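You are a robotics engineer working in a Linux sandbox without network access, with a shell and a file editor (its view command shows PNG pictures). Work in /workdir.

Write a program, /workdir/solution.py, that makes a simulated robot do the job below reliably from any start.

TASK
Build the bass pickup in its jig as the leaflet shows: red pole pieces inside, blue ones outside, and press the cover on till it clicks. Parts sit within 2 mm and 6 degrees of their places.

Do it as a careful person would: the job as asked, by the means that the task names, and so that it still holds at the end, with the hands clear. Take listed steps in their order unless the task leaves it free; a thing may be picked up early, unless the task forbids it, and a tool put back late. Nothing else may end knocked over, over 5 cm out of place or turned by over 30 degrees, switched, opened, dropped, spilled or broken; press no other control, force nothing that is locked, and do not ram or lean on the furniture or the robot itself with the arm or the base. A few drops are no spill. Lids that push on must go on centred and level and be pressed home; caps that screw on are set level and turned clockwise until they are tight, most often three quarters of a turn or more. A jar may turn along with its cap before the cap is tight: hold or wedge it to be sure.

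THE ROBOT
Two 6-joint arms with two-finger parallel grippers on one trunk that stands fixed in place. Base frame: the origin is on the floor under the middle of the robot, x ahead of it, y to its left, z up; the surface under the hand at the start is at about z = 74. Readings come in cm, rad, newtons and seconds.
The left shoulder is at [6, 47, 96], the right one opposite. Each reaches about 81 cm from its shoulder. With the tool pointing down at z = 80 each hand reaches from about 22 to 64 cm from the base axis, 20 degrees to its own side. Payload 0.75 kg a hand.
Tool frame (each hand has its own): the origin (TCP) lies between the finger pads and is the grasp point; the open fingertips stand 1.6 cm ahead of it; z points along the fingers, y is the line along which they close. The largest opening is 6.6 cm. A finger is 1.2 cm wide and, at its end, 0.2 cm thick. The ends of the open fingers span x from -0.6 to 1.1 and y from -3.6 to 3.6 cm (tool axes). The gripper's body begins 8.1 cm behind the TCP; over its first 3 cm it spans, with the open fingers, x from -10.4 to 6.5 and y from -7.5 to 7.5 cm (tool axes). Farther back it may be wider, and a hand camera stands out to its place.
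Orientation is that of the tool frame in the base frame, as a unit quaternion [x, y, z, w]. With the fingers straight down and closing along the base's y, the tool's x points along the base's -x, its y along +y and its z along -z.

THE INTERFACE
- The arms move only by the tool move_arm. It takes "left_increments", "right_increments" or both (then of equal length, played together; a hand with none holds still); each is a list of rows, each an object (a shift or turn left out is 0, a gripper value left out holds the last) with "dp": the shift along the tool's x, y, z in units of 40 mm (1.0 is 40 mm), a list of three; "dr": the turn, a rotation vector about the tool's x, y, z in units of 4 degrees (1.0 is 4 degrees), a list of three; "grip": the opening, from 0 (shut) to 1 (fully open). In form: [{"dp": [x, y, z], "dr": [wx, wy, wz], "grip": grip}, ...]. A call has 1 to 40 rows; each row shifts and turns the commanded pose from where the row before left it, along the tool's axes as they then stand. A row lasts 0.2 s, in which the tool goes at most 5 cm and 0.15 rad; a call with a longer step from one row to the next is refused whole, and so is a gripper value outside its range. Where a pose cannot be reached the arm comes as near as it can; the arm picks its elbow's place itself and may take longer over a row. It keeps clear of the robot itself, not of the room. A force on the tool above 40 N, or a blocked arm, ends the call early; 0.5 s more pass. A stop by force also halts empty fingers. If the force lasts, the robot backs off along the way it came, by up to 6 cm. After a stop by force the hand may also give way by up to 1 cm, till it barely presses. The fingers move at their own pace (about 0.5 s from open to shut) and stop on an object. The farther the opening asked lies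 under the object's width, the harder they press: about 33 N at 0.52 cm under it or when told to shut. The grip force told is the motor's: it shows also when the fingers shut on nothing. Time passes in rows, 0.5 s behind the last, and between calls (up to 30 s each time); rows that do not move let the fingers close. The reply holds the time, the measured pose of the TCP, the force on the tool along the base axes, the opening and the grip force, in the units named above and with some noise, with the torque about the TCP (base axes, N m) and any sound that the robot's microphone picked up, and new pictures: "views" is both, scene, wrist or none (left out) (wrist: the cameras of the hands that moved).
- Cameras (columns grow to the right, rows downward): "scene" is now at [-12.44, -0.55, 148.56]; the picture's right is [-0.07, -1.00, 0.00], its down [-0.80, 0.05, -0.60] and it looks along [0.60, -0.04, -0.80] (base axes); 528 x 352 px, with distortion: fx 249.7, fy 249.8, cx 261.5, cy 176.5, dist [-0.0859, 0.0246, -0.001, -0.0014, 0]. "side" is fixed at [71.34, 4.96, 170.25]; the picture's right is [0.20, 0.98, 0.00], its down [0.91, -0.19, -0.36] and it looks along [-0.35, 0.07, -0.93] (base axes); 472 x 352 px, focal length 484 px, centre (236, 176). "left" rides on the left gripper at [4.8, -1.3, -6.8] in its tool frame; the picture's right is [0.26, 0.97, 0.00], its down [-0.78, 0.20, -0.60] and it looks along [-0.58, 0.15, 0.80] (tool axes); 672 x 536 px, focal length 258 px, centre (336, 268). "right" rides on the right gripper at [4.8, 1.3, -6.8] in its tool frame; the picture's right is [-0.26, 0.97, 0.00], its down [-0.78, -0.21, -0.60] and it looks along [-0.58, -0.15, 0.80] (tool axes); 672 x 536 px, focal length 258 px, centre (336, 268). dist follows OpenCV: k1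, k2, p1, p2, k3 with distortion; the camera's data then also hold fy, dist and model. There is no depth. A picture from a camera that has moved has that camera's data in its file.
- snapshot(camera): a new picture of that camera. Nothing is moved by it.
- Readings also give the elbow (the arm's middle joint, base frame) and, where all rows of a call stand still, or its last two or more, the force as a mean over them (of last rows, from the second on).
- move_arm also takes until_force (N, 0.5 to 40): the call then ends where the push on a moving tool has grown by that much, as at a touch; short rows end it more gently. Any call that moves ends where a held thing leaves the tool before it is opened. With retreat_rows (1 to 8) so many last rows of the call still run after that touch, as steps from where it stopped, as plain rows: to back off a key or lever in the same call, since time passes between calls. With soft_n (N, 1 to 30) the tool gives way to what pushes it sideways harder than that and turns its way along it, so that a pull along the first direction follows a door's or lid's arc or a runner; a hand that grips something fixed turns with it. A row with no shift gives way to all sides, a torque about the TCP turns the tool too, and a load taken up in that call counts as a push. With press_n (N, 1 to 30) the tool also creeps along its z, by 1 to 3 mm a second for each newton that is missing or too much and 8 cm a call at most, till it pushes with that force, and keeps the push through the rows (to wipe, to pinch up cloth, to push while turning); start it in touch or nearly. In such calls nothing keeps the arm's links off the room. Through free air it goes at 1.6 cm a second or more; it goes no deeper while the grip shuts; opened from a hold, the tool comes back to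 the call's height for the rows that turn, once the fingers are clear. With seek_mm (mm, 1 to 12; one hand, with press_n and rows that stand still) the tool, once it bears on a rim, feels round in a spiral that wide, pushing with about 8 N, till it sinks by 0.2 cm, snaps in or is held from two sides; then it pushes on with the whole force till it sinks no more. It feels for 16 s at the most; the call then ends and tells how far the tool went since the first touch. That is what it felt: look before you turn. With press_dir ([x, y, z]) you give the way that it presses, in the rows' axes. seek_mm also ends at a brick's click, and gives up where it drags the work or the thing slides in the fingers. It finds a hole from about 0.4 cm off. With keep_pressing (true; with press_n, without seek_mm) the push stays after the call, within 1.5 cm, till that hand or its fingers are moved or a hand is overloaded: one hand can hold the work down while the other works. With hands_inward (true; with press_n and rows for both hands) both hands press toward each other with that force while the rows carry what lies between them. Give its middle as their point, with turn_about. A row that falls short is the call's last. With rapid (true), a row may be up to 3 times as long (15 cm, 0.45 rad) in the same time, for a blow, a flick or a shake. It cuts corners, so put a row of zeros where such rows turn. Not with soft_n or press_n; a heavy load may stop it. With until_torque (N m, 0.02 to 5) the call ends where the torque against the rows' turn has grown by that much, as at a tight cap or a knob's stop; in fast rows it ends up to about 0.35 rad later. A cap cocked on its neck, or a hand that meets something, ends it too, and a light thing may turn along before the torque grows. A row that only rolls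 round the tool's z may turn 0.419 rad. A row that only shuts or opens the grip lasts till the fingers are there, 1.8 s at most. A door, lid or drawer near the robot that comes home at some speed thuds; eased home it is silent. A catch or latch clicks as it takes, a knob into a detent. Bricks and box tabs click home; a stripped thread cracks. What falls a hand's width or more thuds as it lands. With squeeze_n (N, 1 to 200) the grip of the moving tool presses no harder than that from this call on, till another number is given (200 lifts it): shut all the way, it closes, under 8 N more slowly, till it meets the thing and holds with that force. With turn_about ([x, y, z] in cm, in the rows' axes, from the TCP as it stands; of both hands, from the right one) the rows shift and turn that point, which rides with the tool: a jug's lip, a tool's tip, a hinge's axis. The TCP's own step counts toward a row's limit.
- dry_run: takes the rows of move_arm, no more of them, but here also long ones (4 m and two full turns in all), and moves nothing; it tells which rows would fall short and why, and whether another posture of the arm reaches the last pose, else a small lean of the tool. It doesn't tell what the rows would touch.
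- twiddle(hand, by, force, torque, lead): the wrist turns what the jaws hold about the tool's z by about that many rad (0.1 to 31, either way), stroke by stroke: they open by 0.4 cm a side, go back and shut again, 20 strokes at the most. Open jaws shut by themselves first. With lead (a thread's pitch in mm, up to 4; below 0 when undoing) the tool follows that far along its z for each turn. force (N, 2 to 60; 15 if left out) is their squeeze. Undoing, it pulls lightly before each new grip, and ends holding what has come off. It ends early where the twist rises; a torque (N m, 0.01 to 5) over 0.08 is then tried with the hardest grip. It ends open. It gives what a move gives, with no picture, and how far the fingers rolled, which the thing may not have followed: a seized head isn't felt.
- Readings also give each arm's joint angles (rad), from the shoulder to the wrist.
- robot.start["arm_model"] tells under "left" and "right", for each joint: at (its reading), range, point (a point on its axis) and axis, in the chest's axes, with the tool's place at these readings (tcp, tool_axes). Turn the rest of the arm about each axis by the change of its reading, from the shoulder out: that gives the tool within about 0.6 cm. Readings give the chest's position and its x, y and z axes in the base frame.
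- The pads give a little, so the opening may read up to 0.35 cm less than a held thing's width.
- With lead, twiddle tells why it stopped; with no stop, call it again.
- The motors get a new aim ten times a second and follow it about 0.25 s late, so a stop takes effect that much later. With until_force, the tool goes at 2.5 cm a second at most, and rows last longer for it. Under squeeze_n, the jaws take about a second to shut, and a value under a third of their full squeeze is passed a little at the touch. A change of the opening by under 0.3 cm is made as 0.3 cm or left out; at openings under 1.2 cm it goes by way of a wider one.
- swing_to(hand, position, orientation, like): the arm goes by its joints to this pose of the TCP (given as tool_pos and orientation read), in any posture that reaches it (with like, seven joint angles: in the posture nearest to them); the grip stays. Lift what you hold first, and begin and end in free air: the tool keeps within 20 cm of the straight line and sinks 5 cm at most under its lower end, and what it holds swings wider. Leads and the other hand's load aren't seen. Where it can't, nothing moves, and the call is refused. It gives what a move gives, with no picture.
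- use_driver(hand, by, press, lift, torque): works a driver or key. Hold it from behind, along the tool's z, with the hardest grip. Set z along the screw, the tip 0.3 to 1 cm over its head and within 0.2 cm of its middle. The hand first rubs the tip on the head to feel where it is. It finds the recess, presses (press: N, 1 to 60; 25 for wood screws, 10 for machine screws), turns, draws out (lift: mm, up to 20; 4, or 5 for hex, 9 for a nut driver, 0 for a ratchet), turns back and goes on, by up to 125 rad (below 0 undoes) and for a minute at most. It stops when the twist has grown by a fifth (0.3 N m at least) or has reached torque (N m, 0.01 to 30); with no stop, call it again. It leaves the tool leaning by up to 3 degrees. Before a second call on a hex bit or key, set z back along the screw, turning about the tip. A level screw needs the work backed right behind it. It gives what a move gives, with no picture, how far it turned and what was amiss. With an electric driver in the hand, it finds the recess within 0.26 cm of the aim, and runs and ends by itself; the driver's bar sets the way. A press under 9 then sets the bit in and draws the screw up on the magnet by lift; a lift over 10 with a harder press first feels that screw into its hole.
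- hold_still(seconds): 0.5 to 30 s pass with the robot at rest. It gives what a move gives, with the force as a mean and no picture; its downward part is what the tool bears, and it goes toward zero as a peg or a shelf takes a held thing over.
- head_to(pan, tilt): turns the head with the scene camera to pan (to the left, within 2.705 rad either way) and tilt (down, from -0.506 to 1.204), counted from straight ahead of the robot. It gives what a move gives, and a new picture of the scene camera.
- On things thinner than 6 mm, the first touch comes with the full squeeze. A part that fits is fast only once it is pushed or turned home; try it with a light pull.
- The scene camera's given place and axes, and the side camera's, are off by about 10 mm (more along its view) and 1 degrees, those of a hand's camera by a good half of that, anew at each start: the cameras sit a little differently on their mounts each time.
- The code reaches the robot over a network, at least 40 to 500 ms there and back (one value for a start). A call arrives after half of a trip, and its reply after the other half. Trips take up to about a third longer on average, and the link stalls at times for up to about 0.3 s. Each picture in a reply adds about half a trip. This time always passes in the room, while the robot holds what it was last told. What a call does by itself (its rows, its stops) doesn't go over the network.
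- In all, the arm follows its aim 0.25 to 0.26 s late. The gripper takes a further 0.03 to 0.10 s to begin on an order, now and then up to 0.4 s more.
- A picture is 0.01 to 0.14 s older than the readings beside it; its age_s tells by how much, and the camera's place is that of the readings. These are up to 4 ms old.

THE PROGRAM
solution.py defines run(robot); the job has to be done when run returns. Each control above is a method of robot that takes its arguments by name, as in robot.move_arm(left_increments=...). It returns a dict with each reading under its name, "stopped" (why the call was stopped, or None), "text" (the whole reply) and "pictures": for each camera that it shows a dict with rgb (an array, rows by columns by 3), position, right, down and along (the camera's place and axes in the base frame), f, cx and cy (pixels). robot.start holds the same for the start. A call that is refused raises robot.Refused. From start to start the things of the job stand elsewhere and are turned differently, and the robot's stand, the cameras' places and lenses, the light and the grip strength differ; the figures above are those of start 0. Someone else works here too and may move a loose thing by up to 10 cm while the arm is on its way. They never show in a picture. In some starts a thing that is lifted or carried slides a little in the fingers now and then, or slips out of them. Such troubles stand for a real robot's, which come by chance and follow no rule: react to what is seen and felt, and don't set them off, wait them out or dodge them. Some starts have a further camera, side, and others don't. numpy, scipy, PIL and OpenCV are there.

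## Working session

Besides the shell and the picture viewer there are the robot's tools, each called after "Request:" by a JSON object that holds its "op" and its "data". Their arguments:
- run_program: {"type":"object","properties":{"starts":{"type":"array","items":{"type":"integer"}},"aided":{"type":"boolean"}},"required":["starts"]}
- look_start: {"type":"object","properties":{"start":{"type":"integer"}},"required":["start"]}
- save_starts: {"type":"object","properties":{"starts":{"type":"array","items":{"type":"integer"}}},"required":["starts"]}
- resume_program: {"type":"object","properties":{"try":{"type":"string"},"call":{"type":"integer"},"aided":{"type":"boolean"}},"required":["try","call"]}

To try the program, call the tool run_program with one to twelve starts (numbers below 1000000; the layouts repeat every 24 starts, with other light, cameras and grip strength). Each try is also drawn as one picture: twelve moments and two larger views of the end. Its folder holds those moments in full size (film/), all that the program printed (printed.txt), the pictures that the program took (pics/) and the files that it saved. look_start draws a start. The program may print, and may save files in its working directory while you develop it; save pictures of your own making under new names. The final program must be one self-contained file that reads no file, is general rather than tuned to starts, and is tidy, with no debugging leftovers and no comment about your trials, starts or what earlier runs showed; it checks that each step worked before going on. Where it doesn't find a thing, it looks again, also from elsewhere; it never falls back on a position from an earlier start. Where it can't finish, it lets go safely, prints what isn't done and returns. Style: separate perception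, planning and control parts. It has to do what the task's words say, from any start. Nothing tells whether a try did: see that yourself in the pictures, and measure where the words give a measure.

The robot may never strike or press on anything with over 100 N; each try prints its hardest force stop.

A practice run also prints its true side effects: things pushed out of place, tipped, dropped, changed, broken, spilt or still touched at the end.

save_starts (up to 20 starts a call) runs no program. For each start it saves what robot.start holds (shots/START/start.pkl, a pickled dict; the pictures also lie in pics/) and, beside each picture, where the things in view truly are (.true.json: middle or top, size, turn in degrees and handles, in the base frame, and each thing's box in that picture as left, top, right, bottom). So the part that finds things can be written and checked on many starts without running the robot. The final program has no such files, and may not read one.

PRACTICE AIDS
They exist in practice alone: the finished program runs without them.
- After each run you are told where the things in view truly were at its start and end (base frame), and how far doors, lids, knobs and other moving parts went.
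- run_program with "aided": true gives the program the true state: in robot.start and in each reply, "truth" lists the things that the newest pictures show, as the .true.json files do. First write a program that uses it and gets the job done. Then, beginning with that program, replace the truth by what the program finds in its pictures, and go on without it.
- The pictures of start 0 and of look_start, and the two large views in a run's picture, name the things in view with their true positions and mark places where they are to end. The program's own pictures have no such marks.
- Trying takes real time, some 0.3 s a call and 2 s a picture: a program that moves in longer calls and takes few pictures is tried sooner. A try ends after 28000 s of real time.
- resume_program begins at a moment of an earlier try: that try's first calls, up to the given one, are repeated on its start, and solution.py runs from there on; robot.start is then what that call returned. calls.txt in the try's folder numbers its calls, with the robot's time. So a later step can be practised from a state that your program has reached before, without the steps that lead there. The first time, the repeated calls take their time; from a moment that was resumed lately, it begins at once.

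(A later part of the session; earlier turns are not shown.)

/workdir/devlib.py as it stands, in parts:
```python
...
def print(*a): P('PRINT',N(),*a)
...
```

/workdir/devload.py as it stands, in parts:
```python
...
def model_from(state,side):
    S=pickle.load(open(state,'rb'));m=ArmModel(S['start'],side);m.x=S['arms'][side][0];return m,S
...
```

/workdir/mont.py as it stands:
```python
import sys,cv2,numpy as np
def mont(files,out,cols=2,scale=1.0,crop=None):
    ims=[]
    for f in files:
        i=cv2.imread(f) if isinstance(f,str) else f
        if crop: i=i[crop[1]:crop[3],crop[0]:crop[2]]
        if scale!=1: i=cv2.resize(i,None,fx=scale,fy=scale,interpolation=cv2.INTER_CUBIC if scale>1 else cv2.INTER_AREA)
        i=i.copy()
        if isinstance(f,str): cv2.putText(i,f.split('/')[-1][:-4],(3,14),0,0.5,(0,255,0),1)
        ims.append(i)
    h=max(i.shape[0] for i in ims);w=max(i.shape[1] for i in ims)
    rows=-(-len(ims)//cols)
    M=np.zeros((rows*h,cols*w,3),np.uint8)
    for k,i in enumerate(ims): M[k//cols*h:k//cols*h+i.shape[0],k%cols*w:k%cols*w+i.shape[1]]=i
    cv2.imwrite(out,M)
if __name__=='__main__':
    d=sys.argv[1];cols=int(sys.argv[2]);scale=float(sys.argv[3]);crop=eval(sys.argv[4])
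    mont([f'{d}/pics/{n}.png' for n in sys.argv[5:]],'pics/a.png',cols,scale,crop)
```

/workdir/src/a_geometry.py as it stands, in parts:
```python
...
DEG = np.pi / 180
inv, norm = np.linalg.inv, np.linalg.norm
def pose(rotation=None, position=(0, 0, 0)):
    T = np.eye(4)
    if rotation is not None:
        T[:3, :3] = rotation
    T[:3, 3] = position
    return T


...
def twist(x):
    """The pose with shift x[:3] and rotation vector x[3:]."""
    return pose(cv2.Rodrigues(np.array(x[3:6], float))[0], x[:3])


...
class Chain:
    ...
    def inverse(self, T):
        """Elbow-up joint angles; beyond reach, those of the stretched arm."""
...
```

```bash
cd /workdir && for s in 17 7 10 0; do echo == $s; grep -n -A14 "PLAN [0-9]* cover" runs/025_start$s/dev.txt | grep -E "PLAN|TEXT|bear|fitted|STOP|PRINT|lower" | head -9 | cut -c1-420; done; grep -h "TEXT" runs/025_start*/dev.txt | sed 's/TEXT [0-9]* //' | sed 's/[-0-9.]\+/#/g' | sort | uniq -c | sort -rn | head -20
```

```text
== 17
76:PLAN 598 cover [ 45.44 -21.44] seat R  lean -27 off 0.0 cost 3.6 span 57.2 58.9 (0.0s)
77-  lower 602 0.05 12 p-0.5,0.1,-0.3
79-  lower 618 0.07 25 n-0.1,-0.2,22.6 n0.0,-0.1,22.4 n1.3,0.1,20.5 n1.5,0.1,20.6 n1.2,0.1,19.0 n-0.1,-0.4,17.7 p-0.2,-0.3,17.6 p0.4,-0.4,16.9 n-0.1,0.7,16.0 n-0.4,0.6,14.7 n1.1,0.1,13.5 n-0.3,-0.1,13.5 p-0.2,-0.0,13.5 p0.7,-0.5,13.4 n0.6,-0.1,12.4 n0.3,0.4,10.9 n-0.1,0.7,9.0 p0.0,0.8,6.5 p0.1,0.7,4.2 p-0.0,0.6,3.8 p0.5,0.5,3.2 p0.5,0.5,3.1 p1.1,0.5,2.0 p1.6,0.7,1.2
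80-  fitted 646 cover [0.2 0.5 1.6|1.9 -0.3 0.9]
81-  lower 649 0.00 9 n1.7,-0.5,1.7
82-  TEXT 661 heard: snap
83-  bear 657 5.0 False 2,0,-0.5/11,1,10 2,0,-0.5/7,1,14 2,0,-0.8/0,0,16 2,1,-1.8/-3,0,21 3,1,-1.8/-5,2,26 2,1,-2.0/-8,2,33 5,1,-1.6/-9,1,32 6,1,-2.0/-5,2,36 8,0,-1.6/-6,2,37 1,1,-1.2/-6,-2,4
84-  fitted 671 cover [0.0 -0.0 -0.4|0.6 0.3 0.1]
85-  lower 673 0.00 8 n1.9,0.4,2.3
== 7
83:PLAN 567 cover [ 42.17 -19.05] [38.00  0.00] R  lean -6 off 0.0 cost 0.0 span 48.0 54.7 (0.3s)
84-  lower 572 0.05 13 p-0.2,0.6,0.3
86-  lower 589 -0.10 8 n1.1,-0.5,0.5
88:PLAN 598 cover [38.11  0.07] seat L  lean -9 off 0.0 cost 0.1 span 53.8 56.8 (0.0s)
89-  lower 603 0.05 11 p-1.0,-0.9,-0.5
91-  lower 618 0.07 17 n-2.3,-2.3,17.1 n-2.8,-1.3,13.8 n-0.5,-0.9,11.8 n-0.7,-0.2,6.0 p-0.1,-0.2,5.7 p-0.1,-0.2,5.5 p0.3,-0.3,4.3 p0.3,-0.3,4.1 p0.4,-0.3,3.9 p0.6,-0.5,3.8 n0.4,-0.3,1.7 p0.3,-0.4,1.5 p0.6,-0.3,1.5 p0.8,-0.3,1.2 n0.9,-0.5,1.2 n1.1,-0.4,1.0
92-  fitted 638 cover [0.2 -0.5 1.6|-0.1 -0.4 0.2]
93-  lower 640 0.00 5 n-1.1,0.1,0.1
94-  TEXT 647 heard: snap
== 10
72:PLAN 551 cover [ 33.56 -27.18] seat R  lean -36 off 0.0 cost 1.8 span 30.3 57.3 (0.0s)
73-  lower 556 0.05 17 p0.0,-0.4,0.7
75-  lower 578 0.07 20 n-1.4,1.5,21.6 n-1.1,-0.8,17.8 n-0.1,-1.2,17.0 n-0.7,-0.5,14.4 n0.1,0.2,11.3 p0.6,-0.1,11.5 n-0.2,-0.0,7.1 p-0.8,-0.1,4.9 p-0.7,0.0,4.7 p-1.0,0.2,3.5 p-0.6,-0.1,2.6 p-0.2,-0.1,2.6 p-0.1,0.0,2.2 p0.4,-0.1,2.1 n1.1,0.0,1.9 n1.6,0.1,1.8 n1.6,0.1,1.8 n1.9,0.2,1.5 n1.2,0.0,1.1
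76-  fitted 601 cover [-0.3 0.3 0.9|0.4 0.7 -0.9]
77-  lower 604 0.00 19 n0.5,0.0,1.8
78-  TEXT 626 heard: snap
79-  STOP 631 stopped in row 4 (right hand): the force on the tool passed its limit at 49 N (the readings are from after the stop); the commanded pose is now the measured one
80-  bear 622 5.0 False 1,-0,-0.2/7,1,7 1,0,-0.4/5,1,12 1,0,-0.7/6,1,14 1,1,-1.3/4,1,16 1,1,-1.4/-2,1,22 1,1,-1.5/-7,1,26 1,1,-1.9/-5,1,32 3,1,-2.0/-6,2,34
81-PRINT 631 Trying again: the right arm was stopped: stopped in row 4 (right hand): the force on the tool passed its limit at 49 N (the readings are from after the stop); the commanded pose is now the measured one.
== 0
81:PLAN 538 cover [ 54.34 -17.26] [38.00  0.00] R  lean -6 off 0.0 cost 0.0 span 54.8 54.7 (0.3s)
82-  lower 543 0.05 15 p-1.6,0.2,-1.4
84-  lower 562 -0.10 14 n1.3,-0.2,1.2
86:PLAN 577 cover [38.09  0.09] seat L  lean -9 off 0.0 cost 0.1 span 53.6 56.6 (0.0s)
87-  lower 582 0.05 8 p0.1,0.1,-0.4
89-  lower 594 0.07 25 n2.0,1.0,21.4 n0.9,0.8,20.4 n-0.5,0.2,18.9 n-1.0,-0.0,17.1 n-1.7,0.2,14.6 n-1.6,-0.7,13.3 n0.9,-0.3,13.6 n2.4,-0.1,13.5 n1.5,-0.3,12.9 n-1.2,-1.3,9.4 p-1.2,-1.3,8.7 p-1.3,-1.4,7.0 p-1.3,-1.4,6.5 p-1.5,-1.5,4.5 p-1.3,-1.3,3.9 p-0.9,-1.6,3.4 p-0.3,-1.6,2.3 p0.0,-1.5,2.1 p0.3,-1.5,2.1 p0.4,-1.5,1.6 n1.3,-1.3,1.7 n1.4,-1.4,1.6 n1.6,-1.3,1.2 n1.5,-1.4,1.2
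90-  fitted 622 cover [-0.2 0.1 0.8|0.4 0.6 -0.3]
91-  lower 624 0.00 9 n-0.9,-0.4,-0.7
92-  TEXT 635 heard: snap
    185   hardest press of base, trunk or arm so far: # N
      4   heard: snap
      2   the left upper arm leant on something, up to # N
```

```bash
cd /workdir && cat lg.py; cat mock.py
```

```text
from devload import *
def show(run,a,b,side,step=1):
    L=pickle.load(open(run+'/log.pkl','rb'));m,S=model_from(sorted(glob.glob(run+'/state_*.pkl'))[0],side);cmd=m.chain.at_start
    for n,k,kw,r in L:
        if k!='move_arm' or side+'_increments' not in kw: continue
        for row in kw[side+'_increments']: cmd=cmd@twist(np.r_[np.array(row.get('dp',[0,0,0]))*4,np.array(row.get('dr',[0,0,0]))*4*DEG])
        T=pose(Rotation.from_quat(r[side+'_orientation']).as_matrix(),r[side+'_tool_pos']);q=m.chain.inverse(T)
        if a<=n<=b and (n-a)%step==0: print(n,len(kw[side+'_increments']),'t%.0f'%r['time_s'],'tip',tip_of(m.tool(q)).round(1),'q',np.array(r[side+'_joint angles'])[[0,1,3,4,5,6]],'lead',((m.chain.inverse(cmd)-q)*1000).round().astype(int),'F',np.round(r[side+'_contact_force']).astype(int),'STOP'*bool(r['stopped']))
        if r['stopped']: cmd=T
if __name__=='__main__': show('runs/'+sys.argv[1],int(sys.argv[2]),int(sys.argv[3]),sys.argv[4],int(sys.argv[5]) if len(sys.argv)>5 else 1)
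"""Crude offline stand-in for the robot: kinematics, gravity onto supports, flat-shaded pictures."""
import sys,os,json,glob,pickle
os.environ['OMP_NUM_THREADS']=os.environ['OPENBLAS_NUM_THREADS']='1'
exec(compile(open('/workdir/solution.py').read(),'solution.py','exec'))
cv2.setNumThreads(1)
COL={'black coil':(62,60,64),'cream coil':(200,190,165),'cover':(80,80,82),'red pole':(190,70,70),'blue pole':(65,95,165)}
class Mock:
    class Refused(Exception): pass
    def __init__(s,n,slips=0.0,seed=0):
        s.rng=np.random.default_rng(n+seed*100);s.start=pickle.load(open(f'/workdir/shots/{n}/start.pkl','rb'));s.t=0;s.slips=slips
        TT={}
        for f in glob.glob(f'/workdir/shots/{n}/pics/*.true.json'):
            for t in json.load(open(f))['things']: TT[(t['name'],tuple(t['centre']))]=t
        s.things=[];s.leaflet=None
        for (name,c),t in TT.items():
            k=next((k for k in COL if k in name),None)
            if k:
                T=pose(rot_z(t['yaw']*DEG),(c[0],c[1],t['foot_top_z'][0]))
                if t['tilt']>45: T=pose(rot_z(85*DEG)@rot_y(np.pi/2),(c[0],c[1],74.46))@shift(z=-.93)
                s.things.append(Thing(k,T))
            if 'baseplate' in name: s.jig=pose(rot_z(-np.pi/2),(c[0],c[1],75.7))
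            if 'leaflet' in name: s.leaflet=pose(rot_z(t['yaw']*DEG),(c[0],c[1],74))@shift(y=-8.6)
        for k,m in (Counter(n for n,_ in STEPS)-Counter(t.name for t in s.things)).items():
            for i in range(m): s.things.append(Thing(k,shift(60+3*i,-25-4*len(k)%7,74)));sys.stdout.write('added %s\n'%k)
        if s.leaflet is None: s.leaflet=s.jig@shift(0,18,-1.7)
        s.rack=s.jig@shift(-18.5,-1,-1.7);s.seated=[];s.clicked=False;s.hits=set();s.A={}
        s.fix=[b.moved(s.jig) for b in(Solid.box((-7.1,7.1),(-4.3,4.3),(-1.7,-.6)),Solid.box((-5.8,5.8),(-3.7,3.7),(-.6,-.001)))]+[RACK_FLANGE.moved(s.rack),RACK.solid.moved(s.rack)]
        for side in('left','right'):
            m=ArmModel(s.start,side);m.x=s.rng.normal(size=14)*np.r_[.6,.2,.2,2,1.5,1.5,[0]*3,[.4]*3,0,0]*DEG;m.x[6:9]=s.rng.normal(size=3)*.3
            s.A[side]=dict(m=m,cmd=m.chain.at_start,q=m.chain.inverse(m.chain.at_start),o=6.6,held=None)
    def floor(s,th,T):
        """height by which a part at T has to rise to rest on things"""
        P=apply(T,th.shape.solid.corners);z=74.0;c=apply(T,th.shape.height/2*UP)
        seat=s.seat_of(th,T)
        if seat is not None: return seat[2,3]+(.14 if th.name=='cover' and not s.clicked else 0)-T[2,3]
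        for b in s.fix+[t.solid for t in s.things if t is not th and not any(a['held'] and a['held'][0] is t for a in s.A.values())]:
            if b.distance(np.r_[c[:2],b.top-.01])<.05: z=max(z,b.top)
        if th.shape is COIL and norm((T-s.jig)[:2,3])<2: z=max(z,75.7+.9)
        return z-P[:,2].min()
    def seat_of(s,th,T):
        for n,S in STEPS:
            S=s.jig@S
            if n==th.name and norm((S-T)[:2,3])<(.09 if th.is_pole else .2)*(3 if T[2,3]-S[2,3]<entry_height(n)-.15 else 1) and tilt_of(T)<.2: return S if th.is_pole else turned_like(S,T)
    def drop(s,th,tumble=False):
        T=th.T
        seat=s.seat_of(th,T)
        if seat is not None: T=seat;s.seated.append(th)
        elif th.is_pole and(tumble or tilt_of(T)>.4): T=pose(rot_z(s.rng.uniform(0,6.3))@rot_y(np.pi/2),T[:3,3]+np.r_[s.rng.normal(size=2)*2*tumble,0])
        else: T=pose(rot_z(yaw_of(T)+tumble*s.rng.normal()*.3),T[:3,3]+np.r_[s.rng.normal(size=2)*tumble,0])
        th.T=raised(T,s.floor(th,T))
    def move_arm(s,left_increments=None,right_increments=None):
        side='left' if left_increments else 'right';a=s.A[side];m=a['m'];stopped=None;text=''
        rows=left_increments or right_increments;assert 1<=len(rows)<=40
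        for r in rows:
            x=np.r_[np.array(r.get('dp',[0,0,0]))*4,np.array(r.get('dr',[0,0,0]))*4*DEG]
            assert norm(x[:3])<=5 and norm(x[3:])<=.15,x
            a['cmd']=a['cmd']@twist(x);qc=m.chain.inverse(a['cmd'])+s.rng.normal(size=6)*.0005*any(x[3:]);s.t+=.2
            lever=m.chain.gravity_levers(qc)[0];mid=np.array([0,16-30*lever,2,0,-2,0])/1000;half=np.array([3,6+11*abs(lever),6,2,3,2])/1000
            q=np.clip(a.get('free',a['q']),qc-mid-half,qc-mid+half);a['free']=q;up=0
            tool=m.tool(q)
            if a['held']: up=s.floor(a['held'][0],tool@a['held'][1])
            elif a['o']<.1:
                p=apply(tool,PRESSING_CORNER)
                for t in s.seated:
                    if t.solid.distance(np.r_[p[:2],t.solid.top-.01])<0: up=max(up,t.solid.top-p[2])
                cov=[t for t in s.seated if t.name=='cover']
                if cov and up>2.5 and not s.clicked: s.clicked=True;text='sound: a click';cov[0].T=raised(cov[0].T,-.14)
            if up>0: q=m.joints_for(raised(tool,up))
            a['q']=q;tool=m.tool(q)
            if a['held']: a['held'][0].T=tool@a['held'][1]
            if 'grip' in r:
                o=r['grip']*6.6
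                if a['held'] and o>a['o']: th=a['held'][0];a['held']=None;s.drop(th)
                if not a['held']:
                    if o<a['o']:
                        for t in s.things:
                            if t not in s.seated and t.solid.distance(apply(tool,[TIP+(x,0,-z) for x in(-.5,0,.5) for z in(0,.4)])).min()<.05+.6*(not t.is_pole)*(abs(tool[:3,1]@t.T[:3,0])>.1) and o<t.shape.width<a['o']:
                                H=inv(tool)@t.T
                                if not t.is_pole: H=H@pose(rot_z(-np.arctan(H[1,0]/H[1,1])))
                                H[1,3]-=apply(H,t.shape.height/2*UP)[1];a['held']=(t,H);o=t.shape.width-.1
                    a['o']=o
            for t in [t for t in s.things if not(a['held'] and a['held'][0] is t)]:
                if norm(t.middle-tool[:3,3])<14 and a['o']>.1 and clearance(tool,a['o'],[t.solid])<-.12: s.hits.add('%s@%s'%(t.name,t.T[:2,3].round()))
            if clearance(tool,a['o'],[TABLE,LEAFLET.solid.moved(s.leaflet)]+s.fix)<-.15: s.hits.add('fixture@%s'%tool[:3,3].round(-1))
            if a['held'] and tip_of(tool)[2]>79 and s.rng.random()<s.slips:
                th=a['held'][0];a['held']=None;a['o']=0;s.drop(th,True);stopped='the held thing left the tool';P('MOCK dropped',th.name,th.T[:3,3]);break
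        s.t+=.6
        out=dict(time_s=s.t,stopped=stopped,text=text)
        for k,b in s.A.items():
            T=b['m'].chain.forward(b['q']);out.update({k+'_tool_pos':T[:3,3],k+'_orientation':Rotation.from_matrix(T[:3,:3]).as_quat(),k+'_gripper_width':b['o'],k+'_contact_force':np.zeros(3)})
        return out
    def snapshot(s,camera):
        a=s.A[camera];m=a['m'];tool=m.tool(a['q']);cam=m.camera(tool,a['o']+(PAD_GIVE if a['held'] else 0));K=2
        im=np.full((536*K,672*K,3),125,np.uint8)
        def poly(Pn,c):
            d=(Pn-cam.eye)@cam.T[:3,2]-.3
            if (d<=0).all(): return
            if (d<=0).any(): Pn=np.array(list(Pn[d>0])+[Pn[i]+(Pn[j]-Pn[i])*d[i]/(d[i]-d[j]) for i in np.flatnonzero(d>0) for j in np.flatnonzero(d<=0)])
            u=np.clip((cam.project(Pn)+.5)*K-.5,-9000,9000);cv2.fillConvexPoly(im,cv2.convexHull((u*16).round().astype(np.int32)),[int(v) for v in c],cv2.LINE_8,4)
        def slab(sh,T,c,holes,hc):
            if sh.height>.01: poly(apply(T,sh.solid.corners),np.array(c)*.6)
            poly(apply(T,sh.rim[0]+sh.height*UP),c)
            for x,y,r in holes: poly(apply(T,circle(r,16,x,y)[0]+sh.height*UP),hc)
        poly(apply(s.leaflet,LEAFLET.solid.corners),(190,190,190))
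        poly(s.fix[0].corners,(165,165,168));poly(s.fix[1].corners,(180,180,184));poly(s.fix[2].corners,(150,110,70))
        slab(RACK,s.rack,(190,145,95),[(x,y,.52) for x in(-4.5,-1.5,1.5,4.5) for y in(-2.2,2.2)],(60,45,30));slab(PLATE,s.jig,(200,170,80),[],0)
        covered=any(t.name=='cover' for t in s.seated)
        fingers=lambda:[poly(f.corners,(45,45,45)) for f in cam.screens];held=a['held'] and a['held'][0]
        for t in sorted(s.things,key=lambda t:(t is held,t.solid.top)):
            if t is held and t.is_pole: fingers()
            if t.is_pole:
                sh=t.shape;z0=0 if t not in s.seated else COVER.height if covered else COIL.height
                if z0<sh.band: poly(apply(t.T,np.vstack([sh.ring[0]+z0*UP,sh.ring[0]+sh.band*UP])),(92,92,95))
                poly(apply(t.T,np.vstack([sh.ring[0]+max(z0,sh.band)*UP,sh.ring[0]+sh.height*UP])),COL[t.name])
            elif t.shape is COIL: slab(COIL,t.T,COL[t.name],[(x,0,.475) for x in HOLE_X]+[(x,0,.16) for x in(-PIN_X,PIN_X)],(130,120,100))
            else: slab(COVER,t.T,COL[t.name],[(x,y,.535) for x in HOLE_X for y in(-ROW_Y,ROW_Y)],(30,30,30))
        if not(held and held.is_pole): fingers()
        im=cv2.GaussianBlur(cv2.resize(im,(672,536),interpolation=cv2.INTER_AREA).astype(np.float32),(0,0),.6)+s.rng.normal(size=(536,672,1))*2
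        C=m.chain.forward(a['q'])@m.given_mount;L=m.lens
        return dict(pictures={camera:dict(rgb=im.clip(0,255).astype(np.uint8),position=C[:3,3],right=C[:3,0],down=C[:3,1],along=C[:3,2],f=L['f'],cx=L['cx'],cy=L['cy'])})
if __name__=='__main__':
    n=int(sys.argv[1]);R=Mock(n,float(sys.argv[2]) if len(sys.argv)>2 else 0,int(sys.argv[3]) if len(sys.argv)>3 else 0)
    run(R);sys.stdout.write('%d seated %d click %s t %.0f cpu %.0f hits %s\n'%(n,len(R.seated),R.clicked,R.t,time.process_time(),sorted(R.hits)))
```

```bash
cd /workdir && grep -n "leant" runs/025_start*/dev.txt; grep -c "hardest" runs/025_start*/dev.txt; grep -n -B6 -A3 "leant" runs/025_start20/dev.txt | cut -c1-300 | head -40; cat > lead.py <<'E'
from devload import *
for run in sys.argv[1:]:
    L=pickle.load(open('runs/'+run+'/log.pkl','rb'));o=[]
    for side in('left','right'):
        m,S=model_from(sorted(glob.glob('runs/'+run+'/state_*.pkl'))[0],side);cmd=m.chain.at_start
        for n,k,kw,r in L:
            if k!='move_arm' or side+'_increments' not in kw: continue
            rows=kw[side+'_increments']
            for row in rows: cmd=cmd@twist(np.r_[np.array(row.get('dp',[0,0,0]))*4,np.array(row.get('dr',[0,0,0]))*4*DEG])
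            T=pose(Rotation.from_quat(r[side+'_orientation']).as_matrix(),r[side+'_tool_pos']);q=m.chain.inverse(T)
            lead=m.chain.inverse(cmd)-q
            if r['stopped']: cmd=T
            o.append((n,rows[-1]=={'dp':[0,0,0]},abs(lead).max(),norm((cmd-T)[:3,3]),lead))
    f=[x for x in o if x[1]];g=[x for x in o if not x[1]]
    print(run,'follow',len(f),np.quantile([x[2] for x in f],[.5,.9,.99,1])*1000,np.quantile([x[3] for x in f],[.5,.9,.99,1]),'other',np.quantile([x[2] for x in g],[.5,.9,.99,1])*1000,[(x[0],int(x[2]*1000)) for x in o if x[2]>.07][:12])
E
python3 lead.py 025_start{17,7,10,0,2,6,20,15}
```

```text
runs/025_start15/dev.txt:22:  TEXT 167 the left upper arm leant on something, up to 59 N
runs/025_start15/dev.txt:28:  TEXT 168 the left upper arm leant on something, up to 11 N
runs/025_start0/dev.txt:0
runs/025_start10/dev.txt:0
runs/025_start15/dev.txt:185
runs/025_start17/dev.txt:0
runs/025_start2/dev.txt:0
runs/025_start20/dev.txt:0
runs/025_start6/dev.txt:0
runs/025_start7/dev.txt:0
025_start17 follow 269 [ 16.03  33.29  78.24  83.98] [ 0.50  1.83  2.54  2.67] other [ 12.88  27.04  71.63  84.03] [(4, 81), (846, 72), (665, 71), (666, 77), (688, 74), (689, 84), (739, 82), (740, 83), (741, 76), (1131, 72), (1252, 77), (1275, 71)]
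025_start7 follow 254 [  18.14   34.59  164.26  325.09] [ 0.65  2.11  2.66  2.88] other [ 13.53  21.94  56.44  78.44] [(688, 302), (779, 76), (862, 77), (905, 325), (965, 79), (1035, 70), (1036, 78), (1119, 259)]
025_start10 follow 151 [  17.38   35.60  101.13  102.73] [ 0.45  1.79  2.44  2.68] other [ 13.38  20.75  31.85  69.92] [(668, 101), (669, 102), (670, 100), (671, 98), (672, 100), (673, 99), (674, 89), (675, 77), (676, 70)]
025_start0 follow 269 [ 21.86  43.16  60.71  98.77] [ 0.62  1.49  2.27  2.61] other [ 21.52  43.38  65.49  72.46] [(296, 98), (638, 70), (639, 72), (1031, 76)]
025_start2 follow 215 [ 19.72  36.75  48.05  67.13] [ 0.54  1.53  1.91  2.32] other [ 18.56  30.45  39.45  42.82] []
025_start6 follow 193 [   28.77  2085.52  2165.28  3310.84] [  1.11  52.32  53.62  53.71] other [   17.16    29.83   302.13  1754.51] [(561, 372), (563, 404), (565, 334), (567, 333), (568, 324), (569, 317), (570, 301), (571, 301), (572, 302), (573, 302), (574, 300), (575, 299)]
025_start20 follow 81 [   24.93  1633.75  3150.97  3156.37] [  0.76  23.51  54.39  54.39] other [  375.84  3309.56  4265.53  4551.51] [(70, 87), (71, 106), (72, 124), (73, 142), (74, 161), (75, 179), (76, 198), (77, 216), (78, 234), (79, 252), (80, 270), (81, 290)]
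025_start15 follow 95 [  639.65  3860.62  4228.72  4664.63] [ 14.10  48.81  58.61  61.36] other [ 1350.52  3956.33  5471.46  5851.17] [(79, 84), (81, 118), (82, 127), (83, 148), (84, 179), (85, 210), (86, 241), (87, 270), (88, 299), (89, 328), (90, 329), (91, 328)]
```

```bash
cd /workdir && awk '$0 ~ /^checkpoint 5[2-9]/ {p=1} p' runs/025_start6/dev.txt | cut -c1-260 | head -40; python3 lg.py 025_start6 555 600 right 2;python3 lg.py 025_start6 555 600 left 2
```

```text
checkpoint 524 t=979 13:57:03
  held 526 [-0.6 0.3 0.1|0.2 1.9 0.1]
  held 528 [-0.5 1.4 -6.6|0.4 1.2 0.1]
  lower 529 -0.10 9 n-2.0,-0.7,-1.9
PLAN 539 red pole [33.84  0.14] seat L  lean -6 off 0.0 cost 3.6 span 54.9 57.4 (1.4s)
  located 541 [4.3 -3.7 6.6|3.2 -90.1 4.5] 
PRINT 541 Trying again: the red pole needs another grasp.
checkpoint 541 t=1008 13:57:42
PLAN 541 red pole [34.41  0.02] [34.00  0.00] R  lean -42 off 0.1 cost 5.9 span 40.3 52.9 (1.5s)
  lower 546 0.05 13 p-0.4,-0.1,0.4
  held 562 [-7.6 -1.3 -4.5|-0.2 16.3 -0.0]
PRINT 562 Trying again: the red pole has turned in the fingers.
checkpoint 562 t=1050 13:58:32
  held 564 [0.2 0.2 0.4|-0.0 -0.7 -0.0]
  held 566 [0.7 0.2 0.3|-0.1 -1.8 -0.0]
  lower 567 -0.10 32 n1.0,0.0,5.7
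PLAN 600 red pole [34.05  0.09] seat L  lean -6 off 0.0 cost 3.6 span 53.4 57.4 (1.4s)
  located 603 [5.8 2.0 -6.2|2.7 1.2 -0.0] 
  lower 605 0.05 12 n-1.6,0.3,0.4
  held 621 [-0.2 0.5 -2.7|0.1 -0.0 0.0]
  plate True [-1.3 0.3 -1.2|-0.0 0.1 0.0]
  lower 622 0.40 47 n-0.1,0.6,21.1 n0.0,0.6,20.9 n2.2,-0.3,19.6 n1.1,-0.9,19.6 n0.2,-1.2,20.1 n0.7,-1.2,20.0 n2.1,-0.9,19.1 n3.2,-1.0,18.0 n3.0,-1.4,18.0 n1.3,-1.1,18.5 n0.9,-1.2,18.6 n1.1,-1.2,18.5 n0.7,1.1,18.1 n0.5,1.3,18.1 n1.3,1.1,17.7 n1.3,1.0,17.6 n1.3,
  fitted 672 red pole None
PRINT 672 Trying again: the red pole is not on its seat.
checkpoint 672 t=1218 14:04:58
search 1 calls 672 682 missing [] blup(41.4,-2.2) blup(35.5,14.5) covo(42.0,5.0) blup(62.3,10.8) blup(44.0,16.0) redp(51.2,12.9,L) redp(50.8,11.1,L) leaflet [71.93 13.31] rack [52.02 27.67]
PLAN none red pole blup(41.4,-2.2) blup(35.5,14.5) covo(42.0,5.0) blup(62.3,10.8) blup(44.0,16.0) redp(51.2,12.9,L) redp(50.8,11.1,L)
PRINT 682 Trying again: no red pole is in reach.
checkpoint 682 t=1252 14:05:34
search 2 calls 682 721 missing ['red pole'] blup(41.4,-2.2) blup(35.5,14.5) covo(42.0,4.9) blup(62.3,10.8) blup(44.0,16.0) redp(51.0,12.6,L) leaflet [71.93 13.31] rack [52.02 27.67]
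PLAN none red pole blup(41.4,-2.2) blup(35.5,14.5) covo(42.0,4.9) blup(62.3,10.8) blup(44.0,16.0) redp(51.0,12.6,L)
PRINT 721 Trying again: no red pole is in reach.
checkpoint 721 t=1378 14:07:45
search 2 calls 721 753 missing ['red pole', 'red pole'] blup(41.4,-2.2) blup(35.5,14.5) covo(42.0,4.9) blup(62.3,10.8) blup(44.0,16.0) leaflet [71.93 13.31] rack [52.02 27.67]
PLAN none red pole blup(41.4,-2.2) blup(35.5,14.5) covo(42.0,4.9) blup(62.3,10.8) blup(44.0,16.0)
PRINT 753 Trying again: no red pole is in reach.
checkpoint 753 t=1414 14:08:41
search 2 calls 753 785 missing ['red pole', 'red pole'] blup(41.4,-2.2) blup(35.5,14.5) covo(42.0,4.9) blup(62.3,10.8) blup(44.0,16.0) leaflet [71.93 13.31] rack [52.02 27.67]
PLAN none red pole blup(41.4,-2.2) blup(35.5,14.5) covo(42.0,4.9) blup(62.3,10.8) blup(44.0,16.0)
PRINT 785 Trying again: no red pole is in reach.
555 1 t1036 tip [33.20 -0.80 75.20] q [ 1.22  0.69  1.87 -1.93  0.44  2.34] lead [ 2  4  0  1 -3  7] F [-2 -3  6] 
557 1 t1038 tip [33.20 -0.90 74.80] q [ 1.22  0.70  1.87 -1.94  0.44  2.35] lead [ 2  5 -1 -3 -1 12] F [-3 -8  5] 
559 1 t1041 tip [33.20 -0.80 74.70] q [ 1.22  0.71  1.87 -1.95  0.44  2.35] lead [ 2  4  0 -1 -1  8] F [-2 -6  4] 
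561 31 t1050 tip [ 35.50   0.10  81.50] q [ 1.32  0.82  1.30 -0.95  1.10 -0.80] lead [  20   86  -85   93   63 -372] F [ -3 -14   3] 
563 4 t1053 tip [36.40 -1.10 83.70] q [ 1.31  0.74  1.41 -1.06  1.06 -0.39] lead [   9   67 -106  114   37 -405] F [ 3 12 -6] 
565 14 t1057 tip [34.90 -0.50 81.50] q [ 1.22  0.76  1.26 -0.56  1.07 -0.91] lead [  23  174 -237   52  236 -334] F [ -4 -12   1] 
567 16 t1062 tip [ 35.30   0.60  80.30] q [ 1.23  0.83  1.19 -0.59  1.09 -0.88] lead [  26  154 -189   57  202 -334] F [ -4 -14   2] 
569 1 t1065 tip [ 33.40   0.10  78.30] q [ 1.26  0.88  1.15 -0.57  1.17 -1.12] lead [  24  134 -152   32  199 -318] F [ -5 -16   2] 
571 1 t1067 tip [33.70 -0.10 76.60] q [ 1.25  0.93  1.11 -0.55  1.18 -1.17] lead [  31  144 -140   23  197 -301] F [ -6 -16   3] 
573 1 t1070 tip [33.80 -0.00 76.60] q [ 1.25  0.93  1.11 -0.55  1.18 -1.17] lead [  35  156 -152   22  210 -302] F [ -4 -13   3] 
575 1 t1072 tip [ 33.80   0.00  76.70] q [ 1.25  0.94  1.09 -0.55  1.20 -1.17] lead [  38  156 -146   21  204 -299] F [ -4 -16   3] 
577 1 t1075 tip [ 33.80   0.10  76.80] q [ 1.25  0.94  1.09 -0.55  1.20 -1.17] lead [  40  159 -146   22  205 -301] F [ -4 -13   3] 
579 1 t1077 tip [ 33.80   0.10  76.80] q [ 1.25  0.94  1.09 -0.55  1.20 -1.17] lead [  43  159 -146   22  208 -300] F [ -4 -12   2] 
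581 1 t1079 tip [ 33.80   0.10  76.80] q [ 1.25  0.94  1.09 -0.55  1.20 -1.17] lead [  46  161 -150   23  214 -302] F [ -3 -10   2] 
583 1 t1082 tip [ 33.80   0.10  76.80] q [ 1.25  0.94  1.09 -0.55  1.20 -1.17] lead [  49  160 -147   22  220 -301] F [-3 -9  3] 
585 1 t1084 tip [ 33.80   0.20  76.80] q [ 1.25  0.94  1.09 -0.55  1.20 -1.17] lead [  51  160 -148   22  226 -301] F [-3 -8  3] 
587 1 t1086 tip [ 33.80   0.20  76.70] q [ 1.25  0.94  1.09 -0.55  1.20 -1.17] lead [  53  158 -145   22  229 -300] F [-2 -8  1] 
589 1 t1089 tip [ 33.70   0.20  76.70] q [ 1.25  0.94  1.09 -0.54  1.20 -1.17] lead [  51  160 -149   22  236 -301] F [-2 -4  2] 
591 1 t1091 tip [ 33.70   0.10  76.60] q [ 1.25  0.94  1.08 -0.54  1.21 -1.17] lead [  51  156 -146   22  233 -300] F [ -5 -15   2] 
593 1 t1093 tip [ 33.70   0.10  76.60] q [ 1.25  0.94  1.08 -0.54  1.21 -1.17] lead [  55  156 -147   20  237 -301] F [ -3 -10   1] 
595 1 t1096 tip [ 33.70   0.00  76.60] q [ 1.25  0.95  1.08 -0.54  1.21 -1.18] lead [  58  160 -149   12  235 -303] F [-3 -9  1] 
597 1 t1098 tip [ 33.70   0.10  76.60] q [ 1.25  0.95  1.08 -0.54  1.21 -1.18] lead [  63  159 -147    2  234 -302] F [-2 -9  1] 
599 1 t1100 tip [33.70 -0.00 76.70] q [ 1.25  0.95  1.08 -0.54  1.22 -1.18] lead [  65  158 -143   -4  226 -289] F [ -4 -13   2] 
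```

```bash
cd /workdir && python3 - <<'E'
import pickle
L=pickle.load(open('runs/025_start6/log.pkl','rb'))
for n,k,kw,r in L:
    if n in(560,561,563): print(n,k,len(kw.get('right_increments',[])),r['text'],[x for x in r if x!='text'],sep='\n')
E
python3 lg.py 025_start6 540 566 right 1; cat exp6.py; ls runs | tail -12
```

```text
560
move_arm
13
time_s: 1044.6
left_tool_pos: [28.32, 41.55, 99.59]
left_orientation: [0.114, 0.992, -0.05, -0.029]
left_contact_force: [2.4, -0.6, 0.0]
left_torque: [-0.05, -0.07, 0.04]
left_gripper_width: 2.5
left_finger_force: 0.0
left_joint angles: [0.152, -0.37, 0.0, 2.164, 0.101, 1.401, -0.096]
left_elbow: [0.81, 47.8, 126.1]
right_tool_pos: [31.39, -0.21, 82.23]
right_orientation: [-0.311, 0.862, 0.121, 0.382]
right_contact_force: [2.7, 10.4, -7.6]
right_torque: [-0.05, -0.23, -0.1]
right_gripper_width: 0.82
right_finger_force: 33.0
right_joint angles: [1.223, 0.548, 0.0, 1.883, -1.632, 0.407, 2.009]
right_elbow: [13.09, -27.5, 118.5]
right joints allow a turn about the tool's z of: [1.047, -2.269]
chest position: [-0.0, -0.0, 96.0]
chest axes: [[1.0, 0.0, 0.0], [0.0, 1.0, 0.0], [0.0, 0.0, 1.0]]
head pan, tilt: [0.173, 0.735]
['stopped', 'time_s', 'left_tool_pos', 'left_orientation', 'left_contact_force', 'left_torque', 'left_gripper_width', 'left_finger_force', 'left_joint angles', 'left_elbow', 'right_tool_pos', 'right_orientation', 'right_contact_force', 'right_torque', 'right_gripper_width', 'right_finger_force', 'right_joint angles', 'right_elbow', "right joints allow a turn about the tool's z of", 'chest position', 'chest axes', 'head pan, tilt', 'truth']
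561
move_arm
31
time_s: 1050.3
left_tool_pos: [28.31, 41.56, 99.6]
left_orientation: [0.114, 0.992, -0.05, -0.029]
left_contact_force: [2.0, -0.4, -1.6]
left_torque: [-0.03, -0.05, 0.0]
left_gripper_width: 2.5
left_finger_force: 0.1
left_joint angles: [0.152, -0.37, 0.0, 2.166, 0.101, 1.401, -0.096]
left_elbow: [0.81, 47.8, 126.1]
right_tool_pos: [33.39, 1.45, 82.72]
right_orientation: [0.884, -0.243, 0.393, -0.067]
right_contact_force: [-3.1, -14.1, 3.2]
right_torque: [0.16, -0.02, 0.2]
right_gripper_width: 0.82
right_finger_force: 33.1
right_joint angles: [1.319, 0.82, 0.0, 1.302, -0.946, 1.101, -0.796]
right_elbow: [12.5, -21.79, 112.1]
right hand out of reach, approached as far as the arm can: row 23 (row 23: the arm would meet the robot's body; short by 0.5 cm and 0.105 rad)
right joints allow a turn about the tool's z of: [3.84, 0.0]
chest position: [-0.0, -0.0, 96.0]
chest axes: [[1.0, 0.0, 0.0], [0.0, 1.0, 0.0], [0.0, 0.0, 1.0]]
head pan, tilt: [0.173, 0.735]
['stopped', 'time_s', 'left_tool_pos', 'left_orientation', 'left_contact_force', 'left_torque', 'left_gripper_width', 'left_finger_force', 'left_joint angles', 'left_elbow', 'right_tool_pos', 'right_orientation', 'right_contact_force', 'right_torque', 'right_gripper_width', 'right_finger_force', 'right_joint angles', 'right_elbow', 'right hand out of reach, approached as far as the arm can', "right joints allow a turn about the tool's z of", 'chest position', 'chest axes', 'head pan, tilt', 'truth']
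563
move_arm
4
time_s: 1052.9
left_tool_pos: [28.3, 41.56, 99.6]
left_orientation: [0.114, 0.992, -0.05, -0.029]
left_contact_force: [1.6, -0.2, -0.7]
left_torque: [-0.05, -0.07, 0.02]
left_gripper_width: 2.5
left_finger_force: 0.0
left_joint angles: [0.152, -0.37, 0.0, 2.166, 0.101, 1.401, -0.096]
left_elbow: [0.72, 47.8, 126.12]
right_tool_pos: [34.23, 0.37, 84.91]
right_orientation: [0.821, -0.371, 0.402, -0.161]
right_contact_force: [2.7, 12.4, -5.9]
right_torque: [0.05, 0.12, 0.01]
right_gripper_width: 0.82
right_finger_force: 32.6
right_joint angles: [1.312, 0.745, 0.0, 1.414, -1.059, 1.065, -0.389]
right_elbow: [12.3, -23.1, 114.01]
right joints allow a turn about the tool's z of: [3.316, -2.618]
chest position: [-0.0, -0.0, 96.0]
chest axes: [[1.0, 0.0, 0.0], [0.0, 1.0, 0.0], [0.0, 0.0, 1.0]]
head pan, tilt: [0.173, 0.735]
['stopped', 'time_s', 'left_tool_pos', 'left_orientation', 'left_contact_force', 'left_torque', 'left_gripper_width', 'left_finger_force', 'left_joint angles', 'left_elbow', 'right_tool_pos', 'right_orientation', 'right_contact_force', 'right_torque', 'right_gripper_width', 'right_finger_force', 'right_joint angles', 'right_elbow', "right joints allow a turn about the tool's z of", 'chest position', 'chest axes', 'head pan, tilt', 'truth']
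543 21 t1020 tip [33.20 -0.90 80.60] q [ 1.23  0.55  1.90 -1.72  0.43  2.12] lead [ 5  2 -5 11 -6 -9] F [-3 -8  4] 
545 12 t1024 tip [33.30 -0.90 76.80] q [ 1.23  0.65  1.89 -1.89  0.45  2.31] lead [ -3   4  -2 -19  -7  19] F [-3 -7  6] 
547 1 t1027 tip [33.40 -0.80 76.60] q [ 1.23  0.66  1.88 -1.92  0.44  2.33] lead [ -2   5  -3  -6 -10   4] F [-4 -6  5] 
548 1 t1028 tip [33.30 -0.70 76.20] q [ 1.22  0.67  1.88 -1.92  0.43  2.33] lead [ 1  4 -2  4 -2  2] F [-4 -8  5] 
549 1 t1029 tip [33.20 -0.70 75.90] q [ 1.22  0.68  1.88 -1.94  0.43  2.34] lead [-2  3 -3 13 -5 -8] F [-2 -6  5] 
550 1 t1030 tip [33.30 -0.90 75.60] q [ 1.22  0.68  1.87 -1.93  0.43  2.33] lead [ 1  3 -2  5 -1  6] F [-3 -7  6] 
551 1 t1032 tip [33.30 -0.90 75.50] q [ 1.22  0.69  1.87 -1.92  0.43  2.33] lead [ 1  3 -2 -1 -6  6] F [-3 -7  5] 
552 1 t1033 tip [33.30 -0.80 75.30] q [ 1.22  0.69  1.87 -1.93  0.43  2.34] lead [ 3  5 -5  9 -1 -2] F [-4 -8  5] 
553 1 t1034 tip [33.30 -0.80 75.30] q [ 1.22  0.69  1.87 -1.93  0.43  2.34] lead [ 4  6 -6 12 -3 -7] F [-3 -9  5] 
554 1 t1035 tip [33.30 -0.80 75.20] q [ 1.22  0.69  1.87 -1.93  0.43  2.33] lead [ 4  3 -1  9 -2 -5] F [-2 -7  5] 
555 1 t1036 tip [33.20 -0.80 75.20] q [ 1.22  0.69  1.87 -1.93  0.44  2.34] lead [ 2  4  0  1 -3  7] F [-2 -3  6] 
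556 1 t1037 tip [33.20 -0.80 75.00] q [ 1.22  0.70  1.87 -1.94  0.44  2.35] lead [ 2  4 -1  2 -3  5] F [-2 -4  5] 
557 1 t1038 tip [33.20 -0.90 74.80] q [ 1.22  0.70  1.87 -1.94  0.44  2.35] lead [ 2  5 -1 -3 -1 12] F [-3 -8  5] 
558 1 t1040 tip [33.20 -0.90 74.70] q [ 1.22  0.71  1.87 -1.94  0.44  2.35] lead [ 2  4 -1 -2 -1 12] F [-3 -7  6] 
559 1 t1041 tip [33.20 -0.80 74.70] q [ 1.22  0.71  1.87 -1.95  0.44  2.35] lead [ 2  4  0 -1 -1  8] F [-2 -6  4] 
560 13 t1045 tip [33.30 -0.70 80.80] q [ 1.22  0.55  1.88 -1.63  0.41  2.01] lead [  1 -24  13   7  -2  -3] F [ 3 10 -8] 
561 31 t1050 tip [ 35.50   0.10  81.50] q [ 1.32  0.82  1.30 -0.95  1.10 -0.80] lead [  20   86  -85   93   63 -372] F [ -3 -14   3] 
563 4 t1053 tip [36.40 -1.10 83.70] q [ 1.31  0.74  1.41 -1.06  1.06 -0.39] lead [   9   67 -106  114   37 -405] F [ 3 12 -6] 
565 14 t1057 tip [34.90 -0.50 81.50] q [ 1.22  0.76  1.26 -0.56  1.07 -0.91] lead [  23  174 -237   52  236 -334] F [ -4 -12   1] 
def run(robot):
    m=ArmModel(robot.start,'left');ch=m.chain;first=True
    def row(a,b): s=untwist(inv(a)@b);return {"dp":(s[:3]/4).tolist(),"dr":(s[3:]/(4*DEG)).tolist()}
    R=[]
    for heading,lean in ((0,0),(180,-45),(180,-30),(180,-15),(0,45),(0,30),(90,-45),(135,-45),(90,0),(180,0)):
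        for y,z in ((10,74.7),(10,79),(10,85)):
            poses=[pose(hand_axes(heading*DEG,lean*DEG),(x,y,z))@shift(*-TIP) for x in np.arange(46,12,-1.0)]
            mid=pose(hand_axes(heading*DEG/2,0),(42,y,92));L=[ch.at_start,mid]+poses
            r=robot.dry_run(left_increments=[row(a,b) for a,b in zip(L,L[1:])])
            if first: P({k:v for k,v in r.items()});first=False
            P(heading,lean,y,z,r['text'][:330].replace('\n',' | '));R.append((heading,lean,y,z,r))
    pickle.dump(R,open('dry.pkl','wb'))
024_start17
024_start20
024_start6
025_start0
025_start10
025_start15
025_start17
025_start2
025_start20
025_start6
025_start7
026_start20
```

```bash
cd /workdir && python3 - <<'E'
import pickle,glob,re,collections
C=collections.Counter()
for f in sorted(glob.glob('runs/02[2-5]*/log.pkl')):
    try: L=pickle.load(open(f,'rb'))
    except Exception as e: print(f,e);continue
    k0=0
    for x in L:
        if len(x)!=4: continue
        n,k,kw,r=x
        for l in r.get('text','').split('\n'):
            C[re.sub(r'[-0-9.]+','#',re.sub('left|right','X',l.split(':')[0]))]+=1
            if 'out of reach' in l:
                k0+=1
                if k0<=7: print(f[5:-8],n,len(list(kw.values())[0]),l[:250].replace('hand out of reach, approached as far as the arm can',''))
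    if k0: print(f,k0)
for k,v in C.most_common(): print(v,k)
E
```

```text
025_start15 79 12 left : row 6 (row 6: the arm would meet the robot's body; short by 0.9 cm and 0.105 rad)
025_start15 81 15 left : row 12 (row 12: the arm would meet the robot's body; short by 0.3 cm and 0.0 rad)
025_start15 82 1 left : row 1 (row 1: the arm would meet the robot's body; short by 1.3 cm and 0.087 rad)
025_start15 83 1 left : row 1 (row 1: the arm would meet the robot's body; short by 1.1 cm and 0.087 rad)
025_start15 84 1 left : row 1 (row 1: the arm would meet the robot's body; short by 1.4 cm and 0.087 rad)
025_start15 85 1 left : row 1 (row 1: the arm would meet the robot's body; short by 1.3 cm and 0.087 rad)
025_start15 86 1 left : row 1 (row 1: the arm would meet the robot's body; short by 1.4 cm and 0.087 rad)
runs/025_start15/log.pkl 149
025_start20 64 31 left : row 28 (row 28: the arm would meet the robot's body; short by 0.7 cm and 0.035 rad)
025_start20 68 1 left : row 1 (row 1: the arm would meet the robot's body; short by 1.0 cm and 0.035 rad)
025_start20 69 1 left : row 1 (row 1: the arm would meet the robot's body; short by 1.2 cm and 0.035 rad)
025_start20 70 1 left : row 1 (row 1: the arm would meet the robot's body; short by 1.2 cm and 0.035 rad)
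025_start20 71 1 left : row 1 (row 1: the arm would meet the robot's body; short by 1.1 cm and 0.035 rad)
025_start20 72 1 left : row 1 (row 1: the arm would meet the robot's body; short by 1.2 cm and 0.035 rad)
025_start20 73 1 left : row 1 (row 1: the arm would meet the robot's body; short by 1.1 cm and 0.035 rad)
runs/025_start20/log.pkl 178
025_start6 561 31 right : row 23 (row 23: the arm would meet the robot's body; short by 0.5 cm and 0.105 rad)
025_start6 571 1 right : row 1 (row 1: the arm would meet the robot's body; short by 0.7 cm and 0.017 rad)
025_start6 572 1 right : row 1 (row 1: the arm would meet the robot's body; short by 0.4 cm and 0.0 rad)
025_start6 717 28 right : row 1 (row 1: the arm would meet the robot's body; short by 1.3 cm and 0.035 rad)
025_start6 719 40 right : row 20 (row 20: joint 6 at its end (1 is at the shoulder); short by 0.6 cm and 0.105 rad)
025_start6 720 8 right : row 1 (row 1: joint 6 at its end (1 is at the shoulder); short by 1.4 cm and 0.087 rad)
025_start6 722 30 right : row 1 (row 1: the arm is stretched; short by 0.9 cm and 0.017 rad)
runs/025_start6/log.pkl 55
12754 X_tool_pos
12754 X_orientation
12754 X_contact_force
12754 X_torque
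12754 X_gripper_width
12754 X_finger_force
12754 X_joint angles
12754 X_elbow
6377 time_s
6377 X joints allow a turn about the tool's z of
6377 chest position
6377 chest axes
6377 head pan, tilt
2474 X_mean force
1847 stops so far
1245 taken
382 X hand out of reach, approached as far as the arm can
185 hardest press of base, trunk or arm so far
38 stopped in row # (X hand)
4 heard
2 the X upper arm leant on something, up to # N
```

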